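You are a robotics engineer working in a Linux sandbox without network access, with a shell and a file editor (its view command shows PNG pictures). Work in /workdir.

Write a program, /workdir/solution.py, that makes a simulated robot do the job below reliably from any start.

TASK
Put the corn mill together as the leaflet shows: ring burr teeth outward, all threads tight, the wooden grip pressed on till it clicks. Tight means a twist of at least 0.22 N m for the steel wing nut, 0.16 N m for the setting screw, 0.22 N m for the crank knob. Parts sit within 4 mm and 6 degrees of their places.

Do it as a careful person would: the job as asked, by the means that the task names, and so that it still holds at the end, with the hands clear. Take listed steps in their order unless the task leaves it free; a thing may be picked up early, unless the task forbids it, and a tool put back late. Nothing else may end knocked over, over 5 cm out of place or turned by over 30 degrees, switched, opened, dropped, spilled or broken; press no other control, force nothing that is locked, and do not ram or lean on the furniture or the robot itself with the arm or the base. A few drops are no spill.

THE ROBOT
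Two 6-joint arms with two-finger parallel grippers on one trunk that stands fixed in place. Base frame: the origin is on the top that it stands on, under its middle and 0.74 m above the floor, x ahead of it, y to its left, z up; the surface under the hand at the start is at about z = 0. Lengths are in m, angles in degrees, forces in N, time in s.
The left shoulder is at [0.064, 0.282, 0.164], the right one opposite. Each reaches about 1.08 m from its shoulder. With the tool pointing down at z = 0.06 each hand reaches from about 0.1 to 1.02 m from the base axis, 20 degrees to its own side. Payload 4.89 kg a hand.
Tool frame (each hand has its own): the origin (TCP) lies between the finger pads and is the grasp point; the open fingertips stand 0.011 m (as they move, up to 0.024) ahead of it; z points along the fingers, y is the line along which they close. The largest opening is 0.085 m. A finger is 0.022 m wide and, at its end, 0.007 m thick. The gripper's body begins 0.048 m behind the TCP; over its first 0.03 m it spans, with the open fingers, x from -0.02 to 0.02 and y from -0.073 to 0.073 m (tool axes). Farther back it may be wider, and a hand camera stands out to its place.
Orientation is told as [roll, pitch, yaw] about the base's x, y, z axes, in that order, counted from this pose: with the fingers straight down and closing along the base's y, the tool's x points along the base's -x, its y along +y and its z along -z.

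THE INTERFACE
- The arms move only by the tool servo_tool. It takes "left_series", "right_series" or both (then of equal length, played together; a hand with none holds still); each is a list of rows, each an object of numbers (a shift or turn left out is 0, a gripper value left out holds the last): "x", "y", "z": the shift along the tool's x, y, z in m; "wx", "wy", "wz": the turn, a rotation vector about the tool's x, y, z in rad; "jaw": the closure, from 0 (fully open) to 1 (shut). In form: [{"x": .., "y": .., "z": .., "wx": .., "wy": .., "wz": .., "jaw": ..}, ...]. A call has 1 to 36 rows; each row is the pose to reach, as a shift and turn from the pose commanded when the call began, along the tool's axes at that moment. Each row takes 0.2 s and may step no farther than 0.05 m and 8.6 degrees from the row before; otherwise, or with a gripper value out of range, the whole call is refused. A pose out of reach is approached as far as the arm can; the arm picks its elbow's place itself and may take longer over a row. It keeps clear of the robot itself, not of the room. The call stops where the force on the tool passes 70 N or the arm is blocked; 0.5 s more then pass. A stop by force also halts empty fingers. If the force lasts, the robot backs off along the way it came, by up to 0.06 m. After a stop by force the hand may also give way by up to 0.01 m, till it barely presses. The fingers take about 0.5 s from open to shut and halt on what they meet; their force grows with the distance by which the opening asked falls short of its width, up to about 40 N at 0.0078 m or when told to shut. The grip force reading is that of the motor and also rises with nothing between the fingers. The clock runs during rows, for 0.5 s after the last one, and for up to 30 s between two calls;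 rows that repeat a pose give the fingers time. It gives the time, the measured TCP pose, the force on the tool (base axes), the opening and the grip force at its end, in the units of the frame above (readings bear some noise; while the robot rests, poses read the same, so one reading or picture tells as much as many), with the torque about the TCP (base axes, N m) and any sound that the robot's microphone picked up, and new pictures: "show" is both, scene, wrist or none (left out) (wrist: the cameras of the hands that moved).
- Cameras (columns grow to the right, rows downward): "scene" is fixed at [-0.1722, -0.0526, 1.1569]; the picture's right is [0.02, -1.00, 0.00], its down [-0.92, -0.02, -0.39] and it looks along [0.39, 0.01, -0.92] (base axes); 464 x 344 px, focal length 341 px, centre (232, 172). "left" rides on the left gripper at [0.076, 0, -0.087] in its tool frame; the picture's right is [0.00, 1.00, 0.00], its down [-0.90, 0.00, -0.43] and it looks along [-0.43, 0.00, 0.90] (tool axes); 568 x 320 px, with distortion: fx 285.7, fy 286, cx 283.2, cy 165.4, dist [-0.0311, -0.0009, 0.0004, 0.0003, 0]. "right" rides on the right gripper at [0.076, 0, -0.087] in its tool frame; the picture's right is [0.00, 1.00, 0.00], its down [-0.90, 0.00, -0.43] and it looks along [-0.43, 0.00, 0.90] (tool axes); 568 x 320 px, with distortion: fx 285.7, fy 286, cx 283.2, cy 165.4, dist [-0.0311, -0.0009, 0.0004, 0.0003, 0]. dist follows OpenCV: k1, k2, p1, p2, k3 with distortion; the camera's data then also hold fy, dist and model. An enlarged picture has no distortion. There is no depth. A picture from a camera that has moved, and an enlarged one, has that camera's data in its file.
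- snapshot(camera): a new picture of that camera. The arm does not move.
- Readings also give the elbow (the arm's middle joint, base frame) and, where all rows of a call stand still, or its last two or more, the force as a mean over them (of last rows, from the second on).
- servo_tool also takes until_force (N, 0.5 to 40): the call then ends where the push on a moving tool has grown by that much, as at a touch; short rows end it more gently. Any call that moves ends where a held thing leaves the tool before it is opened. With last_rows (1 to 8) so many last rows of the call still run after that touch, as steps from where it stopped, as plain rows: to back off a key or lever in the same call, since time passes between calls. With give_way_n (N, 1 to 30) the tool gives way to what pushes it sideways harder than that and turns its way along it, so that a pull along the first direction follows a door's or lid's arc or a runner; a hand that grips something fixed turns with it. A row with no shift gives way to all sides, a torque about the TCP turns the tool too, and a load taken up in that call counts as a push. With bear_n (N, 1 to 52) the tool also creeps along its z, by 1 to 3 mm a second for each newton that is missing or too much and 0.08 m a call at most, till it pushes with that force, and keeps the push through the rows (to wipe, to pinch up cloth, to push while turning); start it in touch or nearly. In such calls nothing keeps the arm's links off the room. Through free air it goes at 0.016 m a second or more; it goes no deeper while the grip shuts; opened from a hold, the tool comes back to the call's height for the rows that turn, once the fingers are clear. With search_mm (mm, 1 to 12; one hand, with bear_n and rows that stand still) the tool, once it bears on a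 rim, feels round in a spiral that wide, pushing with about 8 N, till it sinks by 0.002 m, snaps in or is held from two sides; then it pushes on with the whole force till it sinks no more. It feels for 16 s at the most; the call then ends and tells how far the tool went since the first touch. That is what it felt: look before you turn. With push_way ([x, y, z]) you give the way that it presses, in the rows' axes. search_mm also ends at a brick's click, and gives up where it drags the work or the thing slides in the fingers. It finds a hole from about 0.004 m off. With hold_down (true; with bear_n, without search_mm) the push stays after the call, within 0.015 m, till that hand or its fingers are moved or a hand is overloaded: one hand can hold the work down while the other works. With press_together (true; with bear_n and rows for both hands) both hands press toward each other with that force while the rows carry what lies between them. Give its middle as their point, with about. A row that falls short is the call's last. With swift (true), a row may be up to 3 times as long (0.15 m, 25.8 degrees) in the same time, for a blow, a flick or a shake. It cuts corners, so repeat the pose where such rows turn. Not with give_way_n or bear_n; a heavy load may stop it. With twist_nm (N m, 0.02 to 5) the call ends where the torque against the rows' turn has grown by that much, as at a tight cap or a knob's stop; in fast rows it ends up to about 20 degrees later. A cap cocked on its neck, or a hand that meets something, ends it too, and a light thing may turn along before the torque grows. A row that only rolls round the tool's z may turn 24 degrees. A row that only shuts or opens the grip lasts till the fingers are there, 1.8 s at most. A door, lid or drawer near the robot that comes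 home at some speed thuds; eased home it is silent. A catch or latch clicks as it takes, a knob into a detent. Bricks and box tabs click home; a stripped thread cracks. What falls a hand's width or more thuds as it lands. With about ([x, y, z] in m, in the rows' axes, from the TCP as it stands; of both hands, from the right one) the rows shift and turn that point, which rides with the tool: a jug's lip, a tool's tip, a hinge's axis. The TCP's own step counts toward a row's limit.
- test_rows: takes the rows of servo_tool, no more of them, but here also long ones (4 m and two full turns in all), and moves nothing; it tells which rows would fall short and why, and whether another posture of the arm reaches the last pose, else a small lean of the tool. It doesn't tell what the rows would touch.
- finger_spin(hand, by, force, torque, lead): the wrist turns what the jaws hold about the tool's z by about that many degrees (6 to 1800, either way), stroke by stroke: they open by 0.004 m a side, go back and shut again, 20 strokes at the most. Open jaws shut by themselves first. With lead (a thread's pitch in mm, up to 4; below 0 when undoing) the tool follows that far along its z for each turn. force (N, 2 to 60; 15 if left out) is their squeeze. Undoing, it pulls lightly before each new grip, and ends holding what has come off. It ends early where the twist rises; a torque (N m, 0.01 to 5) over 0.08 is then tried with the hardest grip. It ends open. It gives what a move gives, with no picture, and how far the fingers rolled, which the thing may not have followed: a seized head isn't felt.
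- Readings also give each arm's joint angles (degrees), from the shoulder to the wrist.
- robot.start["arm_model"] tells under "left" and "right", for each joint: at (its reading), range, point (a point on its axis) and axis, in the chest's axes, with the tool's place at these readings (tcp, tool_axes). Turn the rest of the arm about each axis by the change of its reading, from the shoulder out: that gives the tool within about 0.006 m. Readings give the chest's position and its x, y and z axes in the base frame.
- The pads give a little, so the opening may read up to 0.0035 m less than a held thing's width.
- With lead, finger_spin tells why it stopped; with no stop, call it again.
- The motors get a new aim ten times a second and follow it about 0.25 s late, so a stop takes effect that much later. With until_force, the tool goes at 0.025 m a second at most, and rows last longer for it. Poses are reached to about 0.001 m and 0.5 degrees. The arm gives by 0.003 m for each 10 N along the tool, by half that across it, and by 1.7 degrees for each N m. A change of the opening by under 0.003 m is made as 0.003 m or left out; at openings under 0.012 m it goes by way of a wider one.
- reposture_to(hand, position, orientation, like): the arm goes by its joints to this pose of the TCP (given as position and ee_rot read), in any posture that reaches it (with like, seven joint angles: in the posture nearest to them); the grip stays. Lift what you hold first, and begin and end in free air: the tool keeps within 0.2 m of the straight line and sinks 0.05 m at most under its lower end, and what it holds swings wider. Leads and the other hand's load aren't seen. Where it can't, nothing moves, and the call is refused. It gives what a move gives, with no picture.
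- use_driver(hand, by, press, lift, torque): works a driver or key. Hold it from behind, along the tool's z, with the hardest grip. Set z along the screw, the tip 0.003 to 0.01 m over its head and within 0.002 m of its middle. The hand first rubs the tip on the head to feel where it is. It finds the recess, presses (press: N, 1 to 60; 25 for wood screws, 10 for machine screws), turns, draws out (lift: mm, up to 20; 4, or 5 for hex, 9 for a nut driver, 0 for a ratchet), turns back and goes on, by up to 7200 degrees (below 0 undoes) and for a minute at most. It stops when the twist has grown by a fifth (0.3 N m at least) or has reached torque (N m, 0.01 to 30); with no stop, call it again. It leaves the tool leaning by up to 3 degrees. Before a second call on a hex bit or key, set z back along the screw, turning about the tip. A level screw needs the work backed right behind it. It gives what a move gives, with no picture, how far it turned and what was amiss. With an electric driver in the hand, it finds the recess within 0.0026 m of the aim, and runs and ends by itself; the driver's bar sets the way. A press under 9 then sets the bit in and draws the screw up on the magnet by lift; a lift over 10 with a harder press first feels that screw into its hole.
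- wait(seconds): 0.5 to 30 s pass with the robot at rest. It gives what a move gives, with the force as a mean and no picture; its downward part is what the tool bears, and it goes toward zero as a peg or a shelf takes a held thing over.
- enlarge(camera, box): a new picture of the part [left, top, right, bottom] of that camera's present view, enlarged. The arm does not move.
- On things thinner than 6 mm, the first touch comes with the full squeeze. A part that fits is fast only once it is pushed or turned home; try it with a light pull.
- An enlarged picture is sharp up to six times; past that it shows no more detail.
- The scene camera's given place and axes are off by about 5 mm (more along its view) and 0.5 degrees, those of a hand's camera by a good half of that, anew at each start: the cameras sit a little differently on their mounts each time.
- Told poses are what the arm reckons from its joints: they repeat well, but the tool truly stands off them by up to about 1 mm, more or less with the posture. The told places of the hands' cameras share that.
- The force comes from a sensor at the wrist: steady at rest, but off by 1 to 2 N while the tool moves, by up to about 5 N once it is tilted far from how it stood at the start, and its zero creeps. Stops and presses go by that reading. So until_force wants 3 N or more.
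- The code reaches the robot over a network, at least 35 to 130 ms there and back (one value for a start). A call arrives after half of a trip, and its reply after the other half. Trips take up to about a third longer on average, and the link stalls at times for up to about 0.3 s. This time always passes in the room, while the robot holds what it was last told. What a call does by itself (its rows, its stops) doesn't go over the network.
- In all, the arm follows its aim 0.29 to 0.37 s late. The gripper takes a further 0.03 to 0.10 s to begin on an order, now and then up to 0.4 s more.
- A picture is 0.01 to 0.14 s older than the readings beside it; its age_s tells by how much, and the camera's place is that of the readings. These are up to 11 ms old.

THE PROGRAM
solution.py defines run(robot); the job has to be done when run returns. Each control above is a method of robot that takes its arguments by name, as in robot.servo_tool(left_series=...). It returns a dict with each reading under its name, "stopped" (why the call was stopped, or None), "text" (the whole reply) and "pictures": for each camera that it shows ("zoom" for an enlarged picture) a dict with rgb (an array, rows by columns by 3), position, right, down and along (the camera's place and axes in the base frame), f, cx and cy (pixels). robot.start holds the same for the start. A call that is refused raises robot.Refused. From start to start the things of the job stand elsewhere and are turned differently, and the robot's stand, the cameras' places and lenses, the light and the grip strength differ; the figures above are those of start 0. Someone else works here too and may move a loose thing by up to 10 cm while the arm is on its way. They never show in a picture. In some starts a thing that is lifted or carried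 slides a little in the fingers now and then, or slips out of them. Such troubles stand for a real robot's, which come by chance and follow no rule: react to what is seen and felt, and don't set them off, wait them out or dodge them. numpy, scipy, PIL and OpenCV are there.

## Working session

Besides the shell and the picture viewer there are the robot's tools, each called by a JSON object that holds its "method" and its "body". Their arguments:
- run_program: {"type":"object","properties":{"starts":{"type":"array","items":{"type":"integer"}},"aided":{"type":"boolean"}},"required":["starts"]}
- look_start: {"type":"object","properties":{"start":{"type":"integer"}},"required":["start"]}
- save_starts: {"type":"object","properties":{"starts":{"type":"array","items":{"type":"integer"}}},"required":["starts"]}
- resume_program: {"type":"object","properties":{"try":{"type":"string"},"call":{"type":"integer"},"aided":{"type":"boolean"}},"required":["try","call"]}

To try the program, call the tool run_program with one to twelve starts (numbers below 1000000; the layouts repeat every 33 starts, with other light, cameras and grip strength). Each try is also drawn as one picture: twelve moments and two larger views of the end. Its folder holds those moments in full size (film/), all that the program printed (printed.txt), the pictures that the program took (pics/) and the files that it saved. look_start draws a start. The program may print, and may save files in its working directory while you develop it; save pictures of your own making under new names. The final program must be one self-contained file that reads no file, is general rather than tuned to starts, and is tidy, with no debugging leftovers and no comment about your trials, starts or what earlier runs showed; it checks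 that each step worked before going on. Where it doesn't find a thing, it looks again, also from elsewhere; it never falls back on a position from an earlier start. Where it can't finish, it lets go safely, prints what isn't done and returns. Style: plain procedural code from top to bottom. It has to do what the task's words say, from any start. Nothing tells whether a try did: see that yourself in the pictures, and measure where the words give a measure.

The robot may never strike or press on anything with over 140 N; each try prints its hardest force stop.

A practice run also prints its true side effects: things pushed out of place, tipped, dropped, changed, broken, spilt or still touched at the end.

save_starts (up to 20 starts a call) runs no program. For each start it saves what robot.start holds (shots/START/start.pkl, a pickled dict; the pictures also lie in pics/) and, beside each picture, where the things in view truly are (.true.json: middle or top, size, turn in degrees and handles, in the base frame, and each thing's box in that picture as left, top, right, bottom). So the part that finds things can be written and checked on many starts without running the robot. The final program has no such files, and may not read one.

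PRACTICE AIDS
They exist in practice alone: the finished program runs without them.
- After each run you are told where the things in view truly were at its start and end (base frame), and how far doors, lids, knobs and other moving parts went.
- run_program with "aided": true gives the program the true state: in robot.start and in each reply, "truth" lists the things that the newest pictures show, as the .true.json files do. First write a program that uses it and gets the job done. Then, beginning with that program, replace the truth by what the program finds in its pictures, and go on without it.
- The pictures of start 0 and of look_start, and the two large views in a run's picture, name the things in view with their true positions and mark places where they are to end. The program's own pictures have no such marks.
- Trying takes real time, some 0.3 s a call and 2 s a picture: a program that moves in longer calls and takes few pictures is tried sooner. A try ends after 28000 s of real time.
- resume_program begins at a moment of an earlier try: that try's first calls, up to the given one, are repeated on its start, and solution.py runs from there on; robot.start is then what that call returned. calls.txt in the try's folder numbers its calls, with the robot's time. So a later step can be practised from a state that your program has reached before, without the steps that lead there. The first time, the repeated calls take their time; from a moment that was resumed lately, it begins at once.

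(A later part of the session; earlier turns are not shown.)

```bash
cd /workdir; cat dev/s7_steps.py
```

```text
# ---------------------------------------------------------------- watching the work at the mill

def seating(carrier, pose, clear, mouth, home, slack=3.5):
    """A part's place on its carrier, and four heights (mm) over it.

    At clear the part is free of the mill, at mouth it meets its carrier, below home it is on.
    Within slack its step is done; the hub burr and the yoke are drawn home later, by the threads.
    """
    return {"carrier": carrier, "pose": pose, "clear": clear * MM, "mouth": mouth * MM, "home": home * MM,
            "slack": slack * MM}


# in the leaflet's order
SEATS = {
    "ring": seating("mill", shift(x=-0.5 * MM), 90, 9.4, 7.5),
    "auger": seating("mill", shift(z=-89.4 * MM), 190, 164.4, 66),
    "hub": seating("auger", shift(z=100 * MM), 90, 21, 9, 9),
    "yoke": seating("mill", shift(z=50.4 * MM), 60, 25.6, 9, 9),
    "nut 1": seating("mill", STUDS[0] @ shift(z=58.2 * MM), 55, 17.8, 9),
    "nut 2": seating("mill", STUDS[1] @ shift(z=58.2 * MM), 55, 17.8, 9),
    "screw": seating("yoke", shift(z=17.2 * MM), 65, 29.6, 14),
    "crank": seating("auger", shift(z=-35.7 * MM) @ turn(X, 180), 65, 30, 4),
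    "knob": seating("auger", shift(z=-49 * MM) @ turn(X, 180), 50, 16.6, 11),
    "grip": seating("crank", CRANK_PIN @ shift(z=13.5 * MM), 75, 44.5, 20),
    "hopper": seating("mill", THROAT @ shift(z=34 * MM), 55, 18, 4),
}
# how far a part that is on may have moved: mm along and degrees about its x, y and z
PLAY = {"ring": [2, 2, 3, 4, 4, 0], "auger": [0.7, 0.7, 0.7, 0.1, 0.1, 5], "hub": [2, 2, 3, 3, 3, 0],
        "yoke": [1, 1, 2, 2, 3, 1], "nut": [1, 1, 3, 2, 2, 15], "screw": [1, 1, 3, 3, 3, 15],
        "crank": [1, 1, 3, 2, 3, 8], "knob": [1, 1, 3, 3, 3, 15], "grip": [2, 3, 4, 2, 2, 0],
        "hopper": [2, 2, 3, 4, 4, 0]}
SOCKET = [box(-9, 9, -9, 9, 0, 0, hollow=True)]


def on_mill(pose):
    return state["things"]["mill"] @ pose


def in_mill(pose):
    return inverse(state["things"]["mill"]) @ pose


def seat_of(name):
    """Where a part belongs, as its carrier stands now, set square to the mill."""
    seat = in_mill(state["things"][SEATS[name]["carrier"]] @ SEATS[name]["pose"])
    return on_mill(frame(seat[:3, 3], np.round(seat[:3, 2]), seat[:3, 0]))


def loads():
    return [(shape_of(state["held"][hand][0]), load_pose(hand)) for hand in HANDS if state["held"][hand]]


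def showing(name, pose):
    """The points of a part at pose that lie outside the mill's body."""
    points = apply(pose, outline_of(name, 5 * MM))
    body = [tube(-122.6, 9.4, 26)]
    return spread_out(points[distance_to(points, body, state["things"]["mill"]) > 0], 60)


def watch(hand, points, coming=(), liking=Z):
    """Puts the hand's camera where it sees points well, clear of the other hand's coming poses."""
    coming = [*coming, aim(other(hand))]
    taken = np.vstack([all_balls(other(hand), min(postures(other(hand), pose), default=joints(other(hand)),
                                                  key=lambda angles: effort_to(other(hand), angles)), 0.06)
                       for pose in coming])
    screens = placed(["mill", "leaflet"]) + [(finger_shape(0.035), coming[0])]
    other_way = unit((coming[0] @ CAMERA)[:3, 3] - points.mean(0))
    options = viewpoints(hand, points, screens, (0.24, 0.3, 0.36), (15, 35, 55, 70))
    options.sort(key=lambda option: -option[0] - option[1] @ liking - length(np.cross(option[1], other_way)))
    if opening_of(hand) < 0.08:
        set_jaws(hand, WIDE_OPEN)
    for _, _, angles in options:
        if (ball_gaps(all_balls(hand, angles, WIDE_OPEN), taken) > 0.04
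                and clearance(hand, angles, WIDE_OPEN)[0] > 0.02):
            return travel(hand, angles)
    raise Trouble(f"the {hand} hand has no place to watch from")


def mill_view(hand, target, radius):
    """A picture whose camera's place is set right by the mill that it shows."""
    view, mill = picture(hand, target, radius), state["things"]["mill"]
    seen, share = fit([view], SHAPES["mill"], mill, [1, 1, 1, 0.1, 0.1, 0.1], placed(state["fitted"]) + loads(), 2.5)
    log('  anchor', hand, mm(inverse(mill) @ seen), round(share, 2))
    if share > 0.4:
        view["told"] = mill @ inverse(seen) @ view["told"]
    return view


def both_views(points):
    target = (points.min(0) + points.max(0)) / 2
    return [mill_view(hand, target, np.clip(length(points - target).max() + 0.02, 0.045, 0.08)) for hand in HANDS]


def see_load(hand, views, thorough):
    """Fits the pose of what the hand holds to new pictures."""
    name, in_hand = state["held"][hand]
    axes = in_hand[:3, :3] ** 2
    play = np.r_[[3, 1.5, 3] @ axes, [3, 8, 3] @ axes]
    play[5] *= PERIOD[kind_of(name)] > 90
    slides = [np.eye(4)] + thorough * [shift(z=6 * MM), shift(x=6 * MM), shift(x=-6 * MM), turn(Y, 10), turn(Y, -10)]
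    starts = [tool_pose(hand) @ slide @ in_hand for slide in slides]
    pose, share = best_fit(views, shape_of(name), starts, play, others_than(name), 4.0)
    log('load', name, mm(inverse(in_hand) @ inverse(tool_pose(hand)) @ pose), round(share, 2), 'at', mm(in_mill(pose)))
    if share < 0.4:
        raise Trouble(f"the {name} is not seen in the fingers")
    state["held"][hand] = (name, inverse(tool_pose(hand)) @ pose)


def see_part(name, views, changes=(), play=None):
    """Fits a part on the mill to new pictures, also trying these changes; tells whether it is there."""
    starts = [state["things"][name] @ change for change in (np.eye(4), *changes)]
    pose, share = best_fit(views, shape_of(name), starts, play or PLAY[kind_of(name)], others_than(name) + loads())
    log('see', name, mm(in_mill(pose)), round(share, 2))
    if share > 0.45:
        state["things"][name] = pose
    return share > 0.45


def other_turns(name):
    """The turns about its axis by which a part on the mill may differ from how it was last seen."""
    period = PERIOD[kind_of(name)]
    angles = {"crank": range(-48, 49, 4), "yoke": ()}.get(name, range(20, period, 20))
    return [turn(Z, wrap(angle, period)) for angle in angles]


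def misfit(name):
    """How far (m) a part stands from its place, and how far (degrees) it leans."""
    pose = inverse(seat_of(name)) @ state["things"][name]
    return length(pose[:3, 3]), np.degrees(np.arccos(min(1, pose[2, 2])))


# ---------------------------------------------------------------- putting parts on

def works_at(name, poses, opening=0.05):
    """Whether the arm that fits this part has room at all these poses, the mill apart."""
    hand, ignore = hand_for(name), (*HANDS, "mill", name, *state["fitted"])
    return all(any(clearance(hand, angles, opening, None, ignore)[0] > 6 * MM for angles in postures(hand, pose))
               for pose in poses)


def best_turn(name, in_hand, heights=None, first=0.0):
    """The turn about its seat that leaves the arm room for a part held so, with the hand uppermost."""
    heights = heights or (SEATS[name]["clear"], SEATS[name]["home"] - 0.01)
    liking = Z + 0.02 * X - 0.05 * side_of(hand_for(name)) * Y
    options = []
    for angle in first + np.arange(0, 360, {"auger": 90, "hub": 90, "yoke": 180, "crank": 90}.get(name, 15)):
        seat = seat_of(name) @ turn(Z, angle)
        tools = [tool_for(seat @ shift(z=height), in_hand) for height in heights]
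        between_studs, down_or_away = abs(tools[0][2, 1]) > 0.99, seat[2, 0] > seat[0, 0]
        if {"ring": between_studs, "crank": down_or_away}.get(name, True):
            options.append((-apply(tools[0], (0.04, 0, -0.2)) @ liking, angle, tools))
    for _, angle, tools in sorted(options):
        cramped = kind_of(name) in THREADS and room_around(hand_at(tools[-1], 0.04)[None], [name]) < 0
        if not cramped and works_at(name, tools):
            return turn(Z, angle)


def choose_turn(hand):
    state["turn"] = best_turn(*state["held"][hand])
    if state["turn"] is None:
        raise Trouble(f"the arm has no room with the {state['held'][hand][0]} as it is held")


def over_seat(hand, height, aside=np.eye(4)):
    """The tool's pose that has its load this high over its seat."""
    name, in_hand = state["held"][hand]
    return tool_for(seat_of(name) @ aside @ state["turn"] @ shift(z=height), in_hand)


def height_of(hand):
    return (inverse(seat_of(state["held"][hand][0])) @ load_pose(hand))[2, 3]


def find_socket(hand):
    """Sees how the square socket in the face of the hub burr is turned."""
    pose = load_pose(hand)
    views = [picture(other(hand), pose[:3, 3], 0.03)]
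    square, share = best_fit(views, SOCKET, [pose @ turn(Z, angle) for angle in range(0, 90, 15)],
                             [1, 1, 0.1, 0, 0, 10], reach=2.0)
    log('socket', mm(inverse(pose) @ square), round(share, 2))
    if share < 0.45:
        raise Trouble("the socket of the hub burr is not to be seen")
    state["held"][hand] = ("hub", state["held"][hand][1] @ turn(Z, heading((inverse(pose) @ square)[:3, 0])))
    choose_turn(hand)


def offer(name, hand):
    """Brings the part just before its carrier, and sees exactly how the two stand."""
    carrier, clear, mouth = (SEATS[name][key] for key in ("carrier", "clear", "mouth"))
    choose_turn(hand)
    go_to(hand, over_seat(hand, clear))
    points = showing(name, over_seat(hand, mouth) @ state["held"][hand][1])
    watch(other(hand), points, [over_seat(hand, height) for height in (mouth, SEATS[name]["home"] - 0.01)],
          0.5 * Z - (1.5 if name == "hub" else 0.3) * seat_of(name)[:3, 2])
    see_load(hand, both_views(showing(name, load_pose(hand))), True)
    if name == "hub":
        find_socket(hand)
        go_to(hand, over_seat(hand, clear))
    for _ in range(3):
        before = over_seat(hand, mouth + 5 * MM)
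        settle(hand, before, -seat_of(name)[:3, 2])
        views = both_views(points)
        if name in ("screw", "crank", "grip") and not see_part(carrier, views):
            raise Trouble(f"the {carrier} is not where it was")
        see_load(hand, views, False)
        if gap(before, over_seat(hand, mouth + 5 * MM))[0] < 1.5 * MM:
            return


def insert(hand, home, deepest=-3 * MM, force=7):
    """Pushes the load down its seat till it stops below home; where it sticks, tries a little aside."""
    spiral = [(0, 0)] + [(ring, 30 * ring + angle) for ring in (1, 2, 3) for angle in range(0, 360, 60)]
    lowest, middle, aside, tried = np.inf, np.eye(4), np.eye(4), 0
    while tried < len(spiral):
        probe(hand, over_seat(hand, deepest, aside), force, 0.01)
        height = height_of(hand)
        log('push', mm(inverse(seat_of(state['held'][hand][0])) @ load_pose(hand)), np.round(reading(hand, 'force') @ seat_of(state['held'][hand][0])[:3, :3], 1))
        if height < home:
            return
        if height < lowest - 1.5 * MM:
            lowest, middle, tried = height, aside, 0
        ring, angle = spiral[tried]
        aside, tried = middle @ shift(*apply(turn(Z, angle), ring * 0.7 * MM * X)), tried + 1
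        probe(hand, over_seat(hand, height + 2 * MM, aside), 2 * force)
    raise Trouble(f"the {state['held'][hand][0]} does not go on")


def leave(hand, spare=14 * MM, back=0.04):
    """Lets go of the load on the mill and draws the hand back."""
    state["fitted"].add(state["held"][hand][0])
    let_go(hand, spare)
    glide(hand, aim(hand) @ shift(z=-back))


def lower_crank(crank, slack):
    """Swings the left hand round the mill's axis till the crank hangs plumb, as far as the arm has room."""
    def swung(pose, angle):
        return on_mill(turn(Z, angle) @ in_mill(pose))

    off = heading(in_mill(crank)[:3, 0])
    angles = list(takewhile(lambda angle: works_at(state["held"]["left"][0], [swung(aim("left"), angle)]),
                            np.linspace(0, -off, int(abs(off) / 2) + 2)))
    log('lower', off, angles[-1:])
    if abs(off) > slack and angles:
        follow("left", [swung(aim("left"), angle) for angle in angles], until_force=20)
        for name in {"auger", "hub", "crank"} & set(state["things"]):
            state["things"][name] = swung(state["things"][name], angles[-1])


def fetch(name, hand):
    """Takes a part by a hold that will do to put it on; where there is none, first moves or rights the part."""
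    kind = kind_of(name)
    for _ in range(8):
        if name not in state["things"]:
            look_for(name)
        clear_way(name)
        holds = all_round(name, HOLDS[kind])
        if kind in THREADS:
            holds += [hold for hold in spare_holds(name) if hold["pose"][2, 2] < 0.49]
        way = way_to_take(name, hand, holds, lambda hold: best_turn(name, inverse(hold["pose"])) is not None)
        if way is None:
            move_aside(name)
        elif take(name, hand, way):
            return
    raise Trouble(f"the {name} can't be picked up")


def put_on(name):
    """Takes a part from the table and sticks it on its carrier."""
    hand, home = hand_for(name), SEATS[name]["home"]
    fetch(name, hand)
    offer(name, hand)
    if name == "auger":
        insert(hand, home, home - 4 * MM, 10)
        probe(hand, shift(z=-3 * MM) @ aim(hand), 4)
    else:
        insert(hand, home, force=4 if name == "ring" else 7)
    if name == "crank":
        lower_crank(load_pose(hand), 25)
    if name == "grip":
        lower_crank(state["things"]["crank"], 2)
    leave(hand, back=0.08 if name == "auger" else 0.04)


# ---------------------------------------------------------------- bringing parts home

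def press_ring():
    """Pushes the ring burr against the flange with a fingertip on either side."""
    seat = seat_of("ring")
    presses = [seat @ frame((0, 0, 0), hold["pose"][:3, 2], hold["pose"][:3, 0]) @ shift(z=-fingertip(0.065))
               for hold in turned(HOLDS["ring"], [90])]
    go_to("right", *[shift(*0.045 * seat[:3, 2]) @ press for press in presses])
    before = aim("right")
    set_jaws("right", 0.065)
    probe("right", shift(*-0.04 * seat[:3, 2]) @ before, 6, 0.008)
    glide("right", shift(*0.045 * seat[:3, 2]) @ before)
    state["things"]["ring"] = seat


def push_auger():
    """Takes the auger, which lies half in the barrel, by its square and pushes it through the bearing."""
    def square_hold(roll):
        for hold in tilted([grasp(13.6, (0, 0, 102), -Z, X, 18)], SLANTS):
            state["turn"] = best_turn("auger", inverse(hold["pose"]), (0.1, 0.05, 0), roll)
            if state["turn"] is not None:
                return hold, seat_of("auger") @ state["turn"]
        raise Trouble("the arm has no room to push the auger in")

    hold, seat = square_hold(0)
    set_jaws("right", 0.05)
    go_to("right", seat @ shift(z=0.1) @ hold["pose"])
    views = both_views(showing("auger", state["things"]["auger"]))
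    if not see_part("auger", views, other_turns("auger"), [3, 2, 3, 3, 5, 12]):
        raise Trouble("the auger is not in the barrel")
    hold, seat = square_hold(wrap(heading(in_mill(state["things"]["auger"])[:3, 0]), 90))
    goal = seat @ shift(*apply(inverse(seat) @ state["things"]["auger"], 0.11 * Z) - 0.11 * Z)
    set_jaws("right", hold["opening"])
    go_to("right", goal @ shift(z=0.03) @ hold["pose"])
    glide("right", goal @ hold["pose"], 5)
    set_jaws("right", 0)
    forget("auger", state["things"]["auger"])
    state["held"]["right"] = ("auger", inverse(hold["pose"]))
    glide("right", over_seat("right", height_of("right")), 15)
    insert("right", 1.5 * MM, force=12)
    leave("right", 0.03, 0.08)


def press_grip():
    """Pushes on the end of the wooden grip with the shut fingertips till it clicks."""
    seat = frame(seat_of("grip")[:3, 3], seat_of("grip")[:3, 2], Z)
    presses = [seat @ frame((0, 0, 0), apply(turn(Y, slope), -Z), X) @ shift(x=-11 * MM, z=-fingertip(0))
               for slope in (35, 50, 65)]
    set_jaws("left", 0)
    go_to("left", *[shift(*0.105 * seat[:3, 2]) @ press for press in presses
                    if works_at("grip", [shift(*0.07 * seat[:3, 2]) @ press], 0)])
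    before = aim("left")
    state["clicks"] = 0
    for force in (25, 25, 15):
        probe("left", shift(*-0.055 * seat[:3, 2]) @ before, force, 0.008)
        log('press', mm(inverse(before) @ tool_pose('left')), reading('left', 'force'), state["clicks"])
        if state["clicks"]:
            break
    probe("left", before, 40)
    state["things"]["grip"] = seat


# the twist (N m) that each thread needs, and the hold by which it is turned
THREADS = {"nut": (0.22, grasp(14, (0, 0, 3.5), -Z, X, 34)), "screw": (0.16, grasp(16, (0, 0, 5.5), -Z, X, 38)),
           "knob": (0.22, grasp(32.5, (3.1, 0, 5), -Z, Y, 26))}


def turning_room(name):
    """How the hand turns a part: its axis, how far (degrees) that slants, and the roll at mid stroke.

    The axis slants from the thread's no more than the arm needs for room and to keep its wrist bent.
    """
    hand, seat, hold = hand_for(name), seat_of(name), THREADS[kind_of(name)][1]
    upright = frame(seat[:3, 3], seat[:3, 2], Z) @ turn(Z, -heading(hold["pose"][:3, 0]))
    for slant, way, middle in product((0, 1, 2, 3, 6, 9, 12, 15, 18, 22, 26), (1, -1), (0, 25, -25, 50, -50)):
        axis = turned_about(upright, apply(seat, 10 * MM * Z), Z, way * slant) @ shift(z=0.2 * slant * MM)
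        rolls = middle + np.linspace(-0.55, 0.55, 9) * PERIOD[kind_of(name)]
        poses = [axis @ turn(Z, -roll) @ hold["pose"] for roll in rolls]
        if (works_at(name, [poses[4] @ shift(z=-0.035), *poses], hold["opening"])
                and abs(hanging_posture(hand, poses[4])[5]) > 2.8):
            return axis, slant, middle
    raise Trouble(f"the arm has no room to turn the {name}")


def twist_on(hand, axis):
    """The mean of a few readings of the torque that the hand bears about the axis."""
    twists = []
    for _ in range(3):
        call("wait", seconds=0.5)
        lever = tool_pose(hand)[:3, 3] - axis[:3, 3]
        twists.append((reading(hand, "moment") + np.cross(lever, reading(hand, "force"))) @ axis[:3, 2])
    log('    twists', np.round(twists, 2), reading(hand, "force"))
    return np.mean(twists)


def turn_tight(name):
    """Turns a part down its thread, stroke by stroke, till the twist is well over what it needs."""
    hand, period, (twist, hold) = hand_for(name), PERIOD[kind_of(name)], THREADS[kind_of(name)]
    axis, slant, middle = turning_room(name)
    last, free = middle + period / 2, 0.4 * slant * MM
    log('turning', name, slant, middle)

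    def at(roll, lift=0.0):
        return axis @ shift(z=lift) @ turn(Z, -roll) @ hold["pose"]

    def arc(start, end, lift):
        return [at(roll, lift) for roll in np.linspace(start, end, int(abs(end - start) / (8 if name == "knob" else 15)) + 2)]

    set_jaws(hand, hold["opening"])
    if name != "knob":
        watch(other(hand), showing(name, axis), [at(middle), at(middle, 0.035), *arc(last - period, last, 0)])
    go_to(hand, at(middle, 0.035))
    glide(hand, at(middle, free), 6)
    roll = middle + wrap(-middle - heading((inverse(axis) @ state["things"][name])[:3, 0]), period)
    servo(hand, arc(middle, roll, free) + [at(roll)])
    unloaded = twist_on(hand, seat_of(name))
    for stroke in range(3600 // period):
        set_jaws(hand, 0)
        if opening_of(hand) < 0.6 * hold["width"]:
            forget(name, shift(z=-AXIS_HEIGHT) @ axis)
            raise Trouble(f"the {name} is not between the fingers")
        reply = servo(hand, arc(roll, last, -1.5 * MM), twist_nm=1.5 * twist)
        log('stroke', stroke, opening_of(hand), reading(hand, "force"), reading(hand, "moment"))
        if reply["stopped"]:
            roll = -heading((inverse(axis) @ aim(hand) @ inverse(hold["pose"]))[:3, 0])
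            log('stop', stroke, round(roll), opening_of(hand))
            for roll in np.arange(roll + 3, last + 9, 3):
                servo(hand, [at(roll, -MM)])
                felt = twist_on(hand, seat_of(name)) - unloaded
                log('twist', round(roll), round(felt, 2), opening_of(hand))
                if felt > 1.5 * twist:
                    servo(hand, [aim(hand)] * 2 + arc(roll, middle, free), [hold["opening"]])
                    glide(hand, at(middle, 0.035))
                    state["things"][name] = frame(seat_of(name)[:3, 3], seat_of(name)[:3, 2], (axis @ turn(Z, -roll))[:3, 0])
                    return
        roll = last - period
        servo(hand, [at(last, free)] * 2 + arc(last, roll, free) + [at(roll)], [hold["opening"]])
    raise Trouble(f"the {name} does not get tight")


def tighten_knob():
    """Turns the crank knob tight while the right hand keeps the auger from turning, by the hub burr's boss."""
    hold = grasp(30, (-4, 0, 20.8), apply(turn(Y, -15), -X), Z, 16)
    seat = frame(state["things"]["hub"][:3, 3], seat_of("hub")[:3, 2], Z)
    set_jaws("right", hold["opening"])
    go_to("right", *[seat @ each["pose"] @ shift(z=-0.06) for each in either_way([hold])])
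    above = aim("right")
    settle("right", above @ shift(z=0.01))
    glide("right", above @ shift(z=0.06), 6)
    set_jaws("right", 0)
    log('boss', opening_of('right'), reading('right', 'force'))
    if abs(opening_of("right") - hold["width"]) > 3 * MM:
        raise Trouble("the hub burr is not between the fingers")
    turn_tight("knob")
    set_jaws("right", hold["opening"])
    glide("right", above)
    watch("right", showing("crank", state["things"]["crank"]), liking=0.3 * Z + Y)


def bring_home(name):
    if name == "ring":
        press_ring()
    elif name == "auger":
        push_auger()
    elif name == "grip":
        press_grip()
    elif kind_of(name) in THREADS:
        if not is_seen(name):
            raise Trouble(f"the {name} has not stayed on")
        if name == "knob":
            tighten_knob()
        else:
            turn_tight(name)


# ---------------------------------------------------------------- the job

def is_seen(name):
    """Fits a part on the mill to pictures from where the hands are; tells whether it is there."""
    slides = [shift(z=slide * MM) for slide in (-6, 6, 12)]
    return see_part(name, both_views(showing(name, state["things"][name])), other_turns(name) + slides)


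def near_seat(name, pose):
    """How high a part at pose stands over its seat, if it is in line with that."""
    offset = (inverse(seat_of(name)) @ pose)[:3, 3]
    return offset[2] if length(offset[:2]) < 0.015 else np.inf


def is_on(name):
    """Looks with both cameras whether a part that was last on its carrier is still there."""
    pose = state["things"].get(name, state["last seen"].get(name))
    if pose is None or near_seat(name, pose) > SEATS[name]["mouth"]:
        return False
    state["things"][name] = pose
    state["fitted"].add(name)
    for hand in (hand_for(name), other(hand_for(name))):
        watch(hand, showing(name, pose), liking=0.5 * Z + pose[:3, 2])
    if not is_seen(name):
        forget(name, pose)
    return name in state["fitted"]


def free_hands():
    """After a mishap: leaves on the mill what is on, puts other loads on the table, and draws the hands back."""
    for hand in HANDS:
        state["aims"][hand] = tool_pose(hand)
        if not state["held"][hand]:
            if clearance(hand, joints(hand), opening_of(hand), ignore=HANDS)[0] < 0.01:
                set_jaws(hand, opening_of(hand) + 16 * MM)
                probe(hand, aim(hand) @ shift(z=-0.04), 20)
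            continue
        name = state["held"][hand][0]
        height = near_seat(name, load_pose(hand)) if SEATS[name]["carrier"] in ("mill", *state["fitted"]) else np.inf
        if height < SEATS[name]["home"] + 5 * MM * (name == "auger"):
            leave(hand)
            continue
        if height < SEATS[name]["clear"]:
            probe(hand, shift(*(SEATS[name]["clear"] - height) * seat_of(name)[:3, 2]) @ aim(hand), 25)
        park(other(hand))
        put_aside(hand, best_way_up(name, inverse(state["held"][hand][1]), opening_of(hand))[0])
        forget(name, state["things"][name])


def fit_part(name):
    """Puts a part on, brings it home and sees that it sits; after a mishap, tries again from where things are."""
    for attempt in range(10):
        try:
            if attempt:
                free_hands()
            if not is_on(name):
                if name == "grip" and not is_on("crank"):
                    raise Trouble("the crank is not to be seen")
                put_on(name)
            bring_home(name)
            if not is_seen(name) or misfit(name)[0] > SEATS[name]["slack"]:
                raise Trouble(f"the {name} does not sit in its place")
            log('DONE', name, np.round(np.array(misfit(name)) * [1e3, 1], 1))
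            return
        except Trouble as trouble:
            log('TROUBLE', trouble)
            print(f"{name}, attempt {attempt + 1}: {trouble}")
    raise Trouble(f"the {name} could not be fitted")


def run(robot):
    begin(robot)
    to_do = list(SEATS)
    try:
        survey()
        log_things()
        while to_do:
            fit_part(to_do[0])
            to_do.pop(0)
    except Trouble as trouble:
        log('TROUBLE', trouble)
        print(f"Stopped, as {trouble}. Not done: {', '.join(to_do)}.")
    with suppress(Trouble):
        free_hands()
    for hand in HANDS:
        with suppress(Trouble):
            if state["held"][hand]:
                set_down(hand, aim(hand)[2, 3])
            park(hand)
```

```bash
cd /workdir; cat dev/s0_head.py dev/s1_shapes.py dev/s2_fit.py
```

```text
"""Puts the corn mill together: the right arm works at the burr end, the left at the crank end.

Poses are 4 x 4 matrices in the base frame (metres); shapes are given in millimetres.
Things are found by fitting the edges of their shapes to the hand cameras' pictures.
"""
import warnings
from contextlib import suppress
from functools import lru_cache
from itertools import product, takewhile

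import cv2
import numpy as np
from scipy.spatial.transform import Rotation

MM = 0.001
X, Y, Z = np.eye(3)
HANDS = ("left", "right")


class Trouble(Exception):
    """A step did not work."""


# ---------------------------------------------------------------- poses

def shift(x=0.0, y=0.0, z=0.0):
    pose = np.eye(4)
    pose[:3, 3] = x, y, z
    return pose


def turn(axis, degrees):
    pose = np.eye(4)
    pose[:3, :3] = Rotation.from_rotvec(np.radians(degrees) * np.asarray(axis)).as_matrix()
    return pose


def frame(origin, z_axis, x_hint):
    z_axis = unit(z_axis)
    y_axis = unit(np.cross(z_axis, x_hint))
    pose = shift(*origin)
    pose[:3, :3] = np.column_stack([np.cross(y_axis, z_axis), y_axis, z_axis])
    return pose


def from_steps(six):
    pose = shift(*six[:3])
    pose[:3, :3] = Rotation.from_rotvec(six[3:]).as_matrix()
    return pose


def to_steps(pose):
    return np.r_[pose[:3, 3], Rotation.from_matrix(pose[:3, :3]).as_rotvec()]


def inverse(pose):
    return np.linalg.inv(pose)


def apply(pose, points):
    return np.asarray(points) @ pose[:3, :3].T + pose[:3, 3]


def length(vectors):
    return np.linalg.norm(vectors, axis=-1)


def unit(vectors):
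    vectors = np.asarray(vectors, float)
    return vectors / np.maximum(length(vectors), 1e-12)[..., None]


def gap(a, b):
    """Distance (m) and angle (degrees) between two poses."""
    steps = to_steps(inverse(a) @ b)
    return length(steps[:3]), np.degrees(length(steps[3:]))


def wrap(degrees, period=360):
    return (degrees + period / 2) % period - period / 2


def heading(vector):
    return np.degrees(np.arctan2(vector[1], vector[0]))


# ---------------------------------------------------------------- shapes

def tube(z0, z1, r0, r1=None, bore=0.0, bore1=None, pose=np.eye(4), rims=(1, 1)):
    """A piece of a cone or cylinder about z; rims says at which ends an edge shows."""
    r1 = r0 if r1 is None else r1
    bore1 = bore if bore1 is None else bore1
    reach = max(r0, r1) * MM
    return {"z": np.array([z0, z1]) * MM, "r": np.array([r0, r1]) * MM,
            "bore": np.array([bore, bore1]) * MM, "pose": pose, "rims": rims,
            "corners": reach * np.array([[1, 1], [-1, 1], [-1, -1], [1, -1]])}


def prism(corners, z0, z1, pose=np.eye(4), hollow=False):
    """A convex outline (anticlockwise) drawn along z; a hollow one has edges but hides nothing."""
    return {"z": np.array([z0, z1]) * MM, "corners": np.array(corners) * MM, "pose": pose,
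            "hollow": hollow}


def box(x0, x1, y0, y1, z0, z1, pose=np.eye(4), hollow=False):
    return prism([(x1, y1), (x0, y1), (x0, y0), (x1, y0)], z0, z1, pose, hollow)


def wings(scale, half_thickness):
    outline = scale * np.array([(7, 3), (12.5, 4.3), (20, 12), (19, 18), (15, 20), (11, 19.5), (5, 10)])
    return [prism(outline, -half_thickness, half_thickness, turn(Z, side) @ turn(X, 90))
            for side in (0, 180)]


# The mill's frame lies in the face of its flange, z along the axis toward the burr end, x up.
# A part's frame lies in the face that goes on first, z pointing away from the mill.
AXIS_HEIGHT = 135 * MM
STUDS = (shift(y=-62 * MM), shift(y=62 * MM))
THROAT = shift(z=-56.6 * MM) @ turn(Y, 90)
CRANK_PIN = shift(x=-95 * MM)
SHAPES = {
    "mill": [tube(0, 9.4, 25.3, bore=22.3), tube(-7, 0, 49.8), tube(-99.7, -7, 27, rims=(1, 0)),
             tube(-122.6, -99.7, 16.7, bore=9, rims=(1, 0)),
             tube(0, 52.1, 30, bore=25.7, pose=THROAT, rims=(0, 1)),
             box(-10, 10, -72, 72, -6.7, -0.3), box(-133.2, -125.2, -53.7, 53.7, -104.3, 13),
             tube(-103, -28, 16, pose=shift(z=-45 * MM) @ turn(Y, 90), rims=(0, 0)),
             *[tube(0, 50.4, 7.9, 6.9, pose=stud) for stud in STUDS],
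             *[tube(50.4, 76, 2.7, pose=stud, rims=(0, 1)) for stud in STUDS]],
    "ring": [tube(0, 9, 45.9, bore=26.8)],
    "auger": [tube(-65.6, -49, 3.8, rims=(1, 0)), box(-5.2, 5.2, -5.2, 5.2, -47, -35.7),
              tube(-35.7, 0, 8, rims=(1, 0)), tube(0, 5, 18, 20), tube(5, 96.6, 13, rims=(0, 0)),
              tube(96.6, 100, 20), box(-6.8, 6.8, -6.8, 6.8, 100, 121)],
    "hub": [tube(0, 7.2, 45.9), tube(7.2, 27.1, 14.9)],
    "yoke": [box(-14, 14, -73.8, 73.8, 0, 7.5), tube(7.5, 18.8, 11, bore=5.5),
             *[tube(7.49, 7.5, 3.65, pose=stud, rims=(0, 1)) for stud in STUDS]],
    "nut": [tube(0, 8.7, 7.2, 6.85, bore=3.25), *wings(0.86, 1.6)],
    "screw": [tube(-28, 0, 3.4, rims=(1, 0)), tube(0, 3, 8.45, rims=(1, 0)),
              tube(3, 12.1, 8.45, 5.8, rims=(0, 1)), *wings(1.0, 1.8)],
    "crank": [tube(0, 13.7, 16), box(-5.5, 5.5, -5.5, 5.5, 13.7, 13.7, hollow=True),
              box(-95, 0, -7.5, 7.5, 2, 10), tube(0, 13.5, 14, pose=CRANK_PIN),
              tube(13.5, 58, 4.9, pose=CRANK_PIN)],
    "knob": [tube(0, 6, 8.9, bore=4.1), tube(6.1, 19.7, 10.5, rims=(0, 1)),
             tube(7, 20.2, 9.8, rims=(0, 0)), tube(20.19, 20.2, 4.1, rims=(0, 1)),
             *[tube(6, 19.9, 6.7, pose=turn(Z, lobe) @ shift(x=12.6 * MM)) for lobe in (0, 120, 240)]],
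    "grip": [tube(0, 25, 12.5, 14.5, bore=5.5, rims=(1, 0)), tube(25, 48, 14.5, rims=(0, 0)),
             tube(48, 66, 14.5, 13.6, rims=(0, 0)), tube(66, 71.1, 13.6, 8.5, rims=(0, 1))],
    "hopper": [tube(0, 15, 22.4, bore=20, rims=(1, 0)), tube(15, 18, 24, bore=20, rims=(0, 1)),
               tube(18, 77.7, 26, 60, bore=24, bore1=56.2, rims=(0, 0)), tube(77.7, 90, 60, bore=56.2)],
    "block": [box(-30, 30, -30, 30, 0, 36), tube(35.99, 36, 4.9, rims=(0, 1))],
    "leaflet": [prism([(-96, 0), (96, 0), (42, 265)], -210, 210, turn(X, 90))],
}


def shape_of(name):
    return SHAPES[kind_of(name)]


def kind_of(name):
    return name.split()[0]


def fingertip(opening):
    """How far (m) the fingertips stand ahead of the TCP at this opening (m)."""
    return (np.sqrt(57.15 ** 2 - (opening / MM / 2 - 4.9) ** 2) - 43) * 0.95 * MM + 11 * MM


def finger_shape(opening):
    inner, tip = opening / MM / 2, fingertip(opening) / MM
    pad = [(inner, tip), (inner, tip - 40), (inner + 24, tip - 40), (inner + 7, tip)]
    across = turn(Z, 90) @ turn(X, 90)
    return [solid for side in (0, 180) for solid in (
        prism(pad, -11, 11, turn(Z, side) @ across),
        box(-20, 20, inner, inner + 31, -78, tip - 38, turn(Z, side)))]


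def distance_to(points, shape, pose):
    """Roughly how far points lie outside a shape (below 0: inside)."""
    nearest = np.full(points.shape[:-1], np.inf)
    for solid in shape:
        local, z = apply(inverse(pose @ solid["pose"]), points), solid["z"]
        if "r" in solid:
            radius = length(local[..., :2])
            aside = radius - np.interp(local[..., 2], z, solid["r"])
            if solid["bore"].any():
                aside = np.maximum(aside, np.interp(local[..., 2], z, solid["bore"]) - radius)
        else:
            normals = unit(np.roll(solid["corners"], -1, axis=0) - solid["corners"])[:, ::-1] * [1, -1]
            aside = (local[..., :2] @ normals.T - (normals * solid["corners"]).sum(1)).max(-1)
        beyond = np.maximum(z[0] - local[..., 2], local[..., 2] - z[1])
        nearest = np.minimum(nearest, np.hypot(aside.clip(0), beyond.clip(0))
                             + np.maximum(aside, beyond).clip(max=0))
    return nearest


# ---------------------------------------------------------------- edges of shapes

def line_points(a, b, spacing):
    count = int(length(b - a) / spacing + 0.5)
    share = (np.arange(count)[:, None] + 0.5) / max(count, 1)
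    return np.hstack([a + share * (b - a), np.tile(unit(b - a), (count, 1))])


def circle_points(radius, z, spacing):
    angle = np.linspace(0, 2 * np.pi, max(10, int(2 * np.pi * radius / spacing)), endpoint=False)
    cos, sin = np.cos(angle), np.sin(angle)
    return np.column_stack([radius * cos, radius * sin, z + 0 * cos, -sin, cos, 0 * cos])


def edge_points(shape, eye, spacing):
    """Points and tangents of a shape's edges and outlines as seen from eye, in its own frame."""
    found = []
    for solid in shape:
        z, pieces = solid["z"], [np.zeros((0, 6))]
        if "r" in solid:
            for end in np.flatnonzero(solid["rims"]):
                pieces += [circle_points(r, z[end], spacing)
                           for r in (solid["r"][end], solid["bore"][end]) if r > 0]
            seen_from, r = apply(inverse(solid["pose"]), eye), solid["r"]
            at_eye = r[0] + (r[1] - r[0]) * (seen_from[2] - z[0]) / (z[1] - z[0])
            cosine = at_eye / max(length(seen_from[:2]), 1e-9)
            for side in (-1, 1) if abs(cosine) < 1 else ():
                angle = np.radians(heading(seen_from)) + side * np.arccos(cosine)
                ends = np.column_stack([r * np.cos(angle), r * np.sin(angle), z])
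                pieces.append(line_points(ends[0], ends[1], spacing))
        else:
            for a, b in zip(solid["corners"], np.roll(solid["corners"], 1, axis=0)):
                pieces += [line_points(np.r_[a, end], np.r_[b, end], spacing) for end in set(z)]
                pieces.append(line_points(np.r_[a, z[0]], np.r_[a, z[1]], spacing))
        pieces = np.vstack(pieces)
        found.append(np.hstack([apply(solid["pose"], pieces[:, :3]),
                                pieces[:, 3:] @ solid["pose"][:3, :3].T]))
    found = np.vstack(found)
    return found[:, :3], found[:, 3:]


def hidden(points, eye, things):
    """Which points are hidden from eye by things, a list of (shape, pose)."""
    slack = 0.15 * MM
    result = np.zeros(len(points), bool)
    for shape, pose in things:
        for solid in shape:
            if solid.get("hollow"):
                continue
            to_solid = inverse(pose @ solid["pose"])
            start = apply(to_solid, points)
            way = apply(to_solid, eye) - start
            corners, z = solid["corners"], solid["z"]
            side = unit(np.roll(corners, -1, axis=0) - corners)
            normals = np.vstack([np.column_stack([side[:, 1], -side[:, 0], 0 * side[:, 0]]), -Z, Z])
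            limits = np.r_[(normals[:-2, :2] * corners).sum(1), -z[0], z[1]] - slack
            rate = way @ normals.T + 1e-12
            share = (limits - start @ normals.T) / rate
            enter = np.where(rate < 0, share, 0).max(1).clip(0)
            leave = np.where(rate > 0, share, 1).min(1).clip(max=1)
            hit = np.flatnonzero(enter < leave)
            if "r" in solid and len(hit):
                share = np.linspace(enter[hit], leave[hit], 12)
                probe = start[hit] + share[..., None] * way[hit]
                radius = length(probe[..., :2])
                inside = radius < np.interp(probe[..., 2], z, solid["r"]) - slack
                walled = radius > np.interp(probe[..., 2], z, solid["bore"]) + slack
                hit = hit[inside.any(0) & walled.any(0)]
            result[hit] = True
    return result


# ---------------------------------------------------------------- fitting shapes to pictures

def camera_pose(view):
    return view["told"] @ view["mount"]["error"]


def project(view, points, camera=None):
    local = apply(inverse(camera_pose(view) if camera is None else camera), points)
    return view["f"] * local[..., :2] / np.maximum(local[..., 2:], 1e-3) + view["centre"]


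def pixel_size(view, point):
    return max(apply(inverse(camera_pose(view)), point)[2], 0.05) / view["f"]


def in_picture(view, pixels, margin=3):
    size = np.array(view["rgb"].shape[1::-1])
    return ((pixels > margin) & (pixels < size - 1 - margin)).all(-1)


def sample(image, pixels):
    pixels = pixels.astype(np.float32)
    return cv2.remap(image, pixels[..., 0], pixels[..., 1], cv2.INTER_LINEAR)


def contrast_map(view, blur):
    """Per pixel, the products gx gx, gx gy and gy gy of the brightness and colour gradients."""
    if blur not in view["maps"]:
        red, green, blue = np.log(view["rgb"].astype(np.float32) + 25).transpose(2, 0, 1)
        layers = np.dstack([(red + green + blue) / 3, 2 * (red - green), 0.7 * (green - blue)])
        layers = cv2.GaussianBlur(layers, (0, 0), blur) * (np.hypot(blur, 1) / 8)
        gx, gy = cv2.Sobel(layers, -1, 1, 0), cv2.Sobel(layers, -1, 0, 1)
        view["maps"][blur] = np.dstack([(gx * gx).sum(2), (gx * gy).sum(2),
                                        (gy * gy).sum(2)]).astype(np.float32)
    return view["maps"][blur]


def edge_strength(view, pixels, normals, blur):
    """Contrast across an edge with these normals, less the contrast along it."""
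    xx, xy, yy = np.moveaxis(sample(contrast_map(view, blur), pixels), -1, 0)
    nx, ny = normals[..., 0], normals[..., 1]
    across = xx * nx * nx + 2 * xy * nx * ny + yy * ny * ny
    return np.sqrt((across - 3 * (xx + yy - across)).clip(0))


def visible_edges(view, shape, pose, others=(), step=4.0):
    """The shape's edge points that the view can see, with their pixels and normals there."""
    eye = camera_pose(view)[:3, 3]
    spacing = step * pixel_size(view, pose[:3, 3])
    points, tangents = edge_points(shape, apply(inverse(pose), eye), spacing)
    world = apply(pose, points)
    pixels = project(view, world)
    keep = np.flatnonzero(in_picture(view, pixels))
    keep = keep[~hidden(world[keep], eye, [(shape, pose), *view["fingers"], *others])]
    along = unit(project(view, apply(pose, points[keep] + 1e-4 * tangents[keep])) - pixels[keep])
    return points[keep], pixels[keep], along[:, ::-1] * [1, -1]


def edge_candidates(view, pixels, normals, reach):
    """Offsets (pixels) and weights of the picture's edges along each normal."""
    steps = np.arange(-int(reach) - 2, int(reach) + 2.1, 0.5)
    strength = edge_strength(view, pixels[:, None] + steps[:, None] * normals[:, None],
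                             normals[:, None], 0.9)
    before, middle, after = strength[:, :-2], strength[:, 1:-1], strength[:, 2:]
    peak = (middle > before) & (middle >= after) & (middle > 0.012)
    offsets = steps[1:-1] + 0.25 * (after - before) / np.maximum(2 * middle - before - after, 1e-9)
    return offsets * peak, peak * middle ** 2 / (middle ** 2 + 0.05 ** 2)


def small_motions(pose):
    return [pose @ from_steps(1e-5 * step) for step in np.eye(6)]


def fit(views, shape, pose, play, others=(), reach=3.0, mounts=()):
    """Moves pose till the shape's edges lie on those in the views.

    play is how far the pose may be off: mm along and degrees about its own x, y and z.
    reach (mm) is how far edges are looked for. The errors of the cameras' mounts that are
    listed are fitted too. Gives the pose and the share of the edges that were found.
    """
    play = np.r_[play, [3, 3, 3, 0.4, 0.4, 0.4] * len(mounts)]
    stiffness = (np.maximum(play, 1e-4) * np.resize([MM] * 3 + [np.pi / 180] * 3, len(play))) ** -2
    moved = np.zeros(len(play))
    for width in reach * MM * np.array([1, 0.6, 0.35, 0.2, 0.1, 0]):
        terms = []
        for view in views:
            points, pixels, normals = visible_edges(view, shape, pose, others)
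            if len(points) < 3:
                continue
            spread = max(width / pixel_size(view, pose[:3, 3]), 1.0)
            slopes = [project(view, apply(near, points)) for near in small_motions(pose)]
            for mount in mounts:
                slopes += [project(view, apply(pose, points), near) if mount is view["mount"]
                           else pixels for near in small_motions(camera_pose(view))]
            slopes = ((np.array(slopes) - pixels) * normals).sum(2).T / 1e-5
            terms.append((slopes, spread, *edge_candidates(view, pixels, normals, 2 * spread)))
        if not terms:
            return pose, 0.0
        step = np.zeros(len(play))
        for _ in range(8):
            matrix, pull, found = np.diag(stiffness), -stiffness * moved, []
            for slopes, spread, offsets, weights in terms:
                weights = weights * np.exp(-0.5 * ((offsets - (slopes @ step)[:, None]) / spread) ** 2)
                total = weights.sum(1)
                target = (weights * offsets).sum(1) / (total + 1e-9)
                trust = total / (total + 0.15) / (2 * spread) ** 2
                matrix += slopes.T @ (slopes * trust[:, None])
                pull += slopes.T @ (trust * target)
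                found.append(total / (total + 0.15) * 1.15)
            step = np.linalg.solve(matrix, pull)
        moved += step
        pose = pose @ from_steps(step[:6])
        for mount, change in zip(mounts, step[6:].reshape(-1, 6)):
            mount["error"] = mount["error"] @ from_steps(change)
    return pose, float(np.concatenate(found).clip(max=1).mean())


def best_fit(views, shape, starts, play, others=(), reach=3.0):
    """The best of the fits that begin at these poses; the first is given the benefit of the doubt."""
    matches = [fit(views, shape, start, play, others, reach) for start in starts]
    return max(matches, key=lambda match: match[1] + 0.015 * (match is matches[0]))
```

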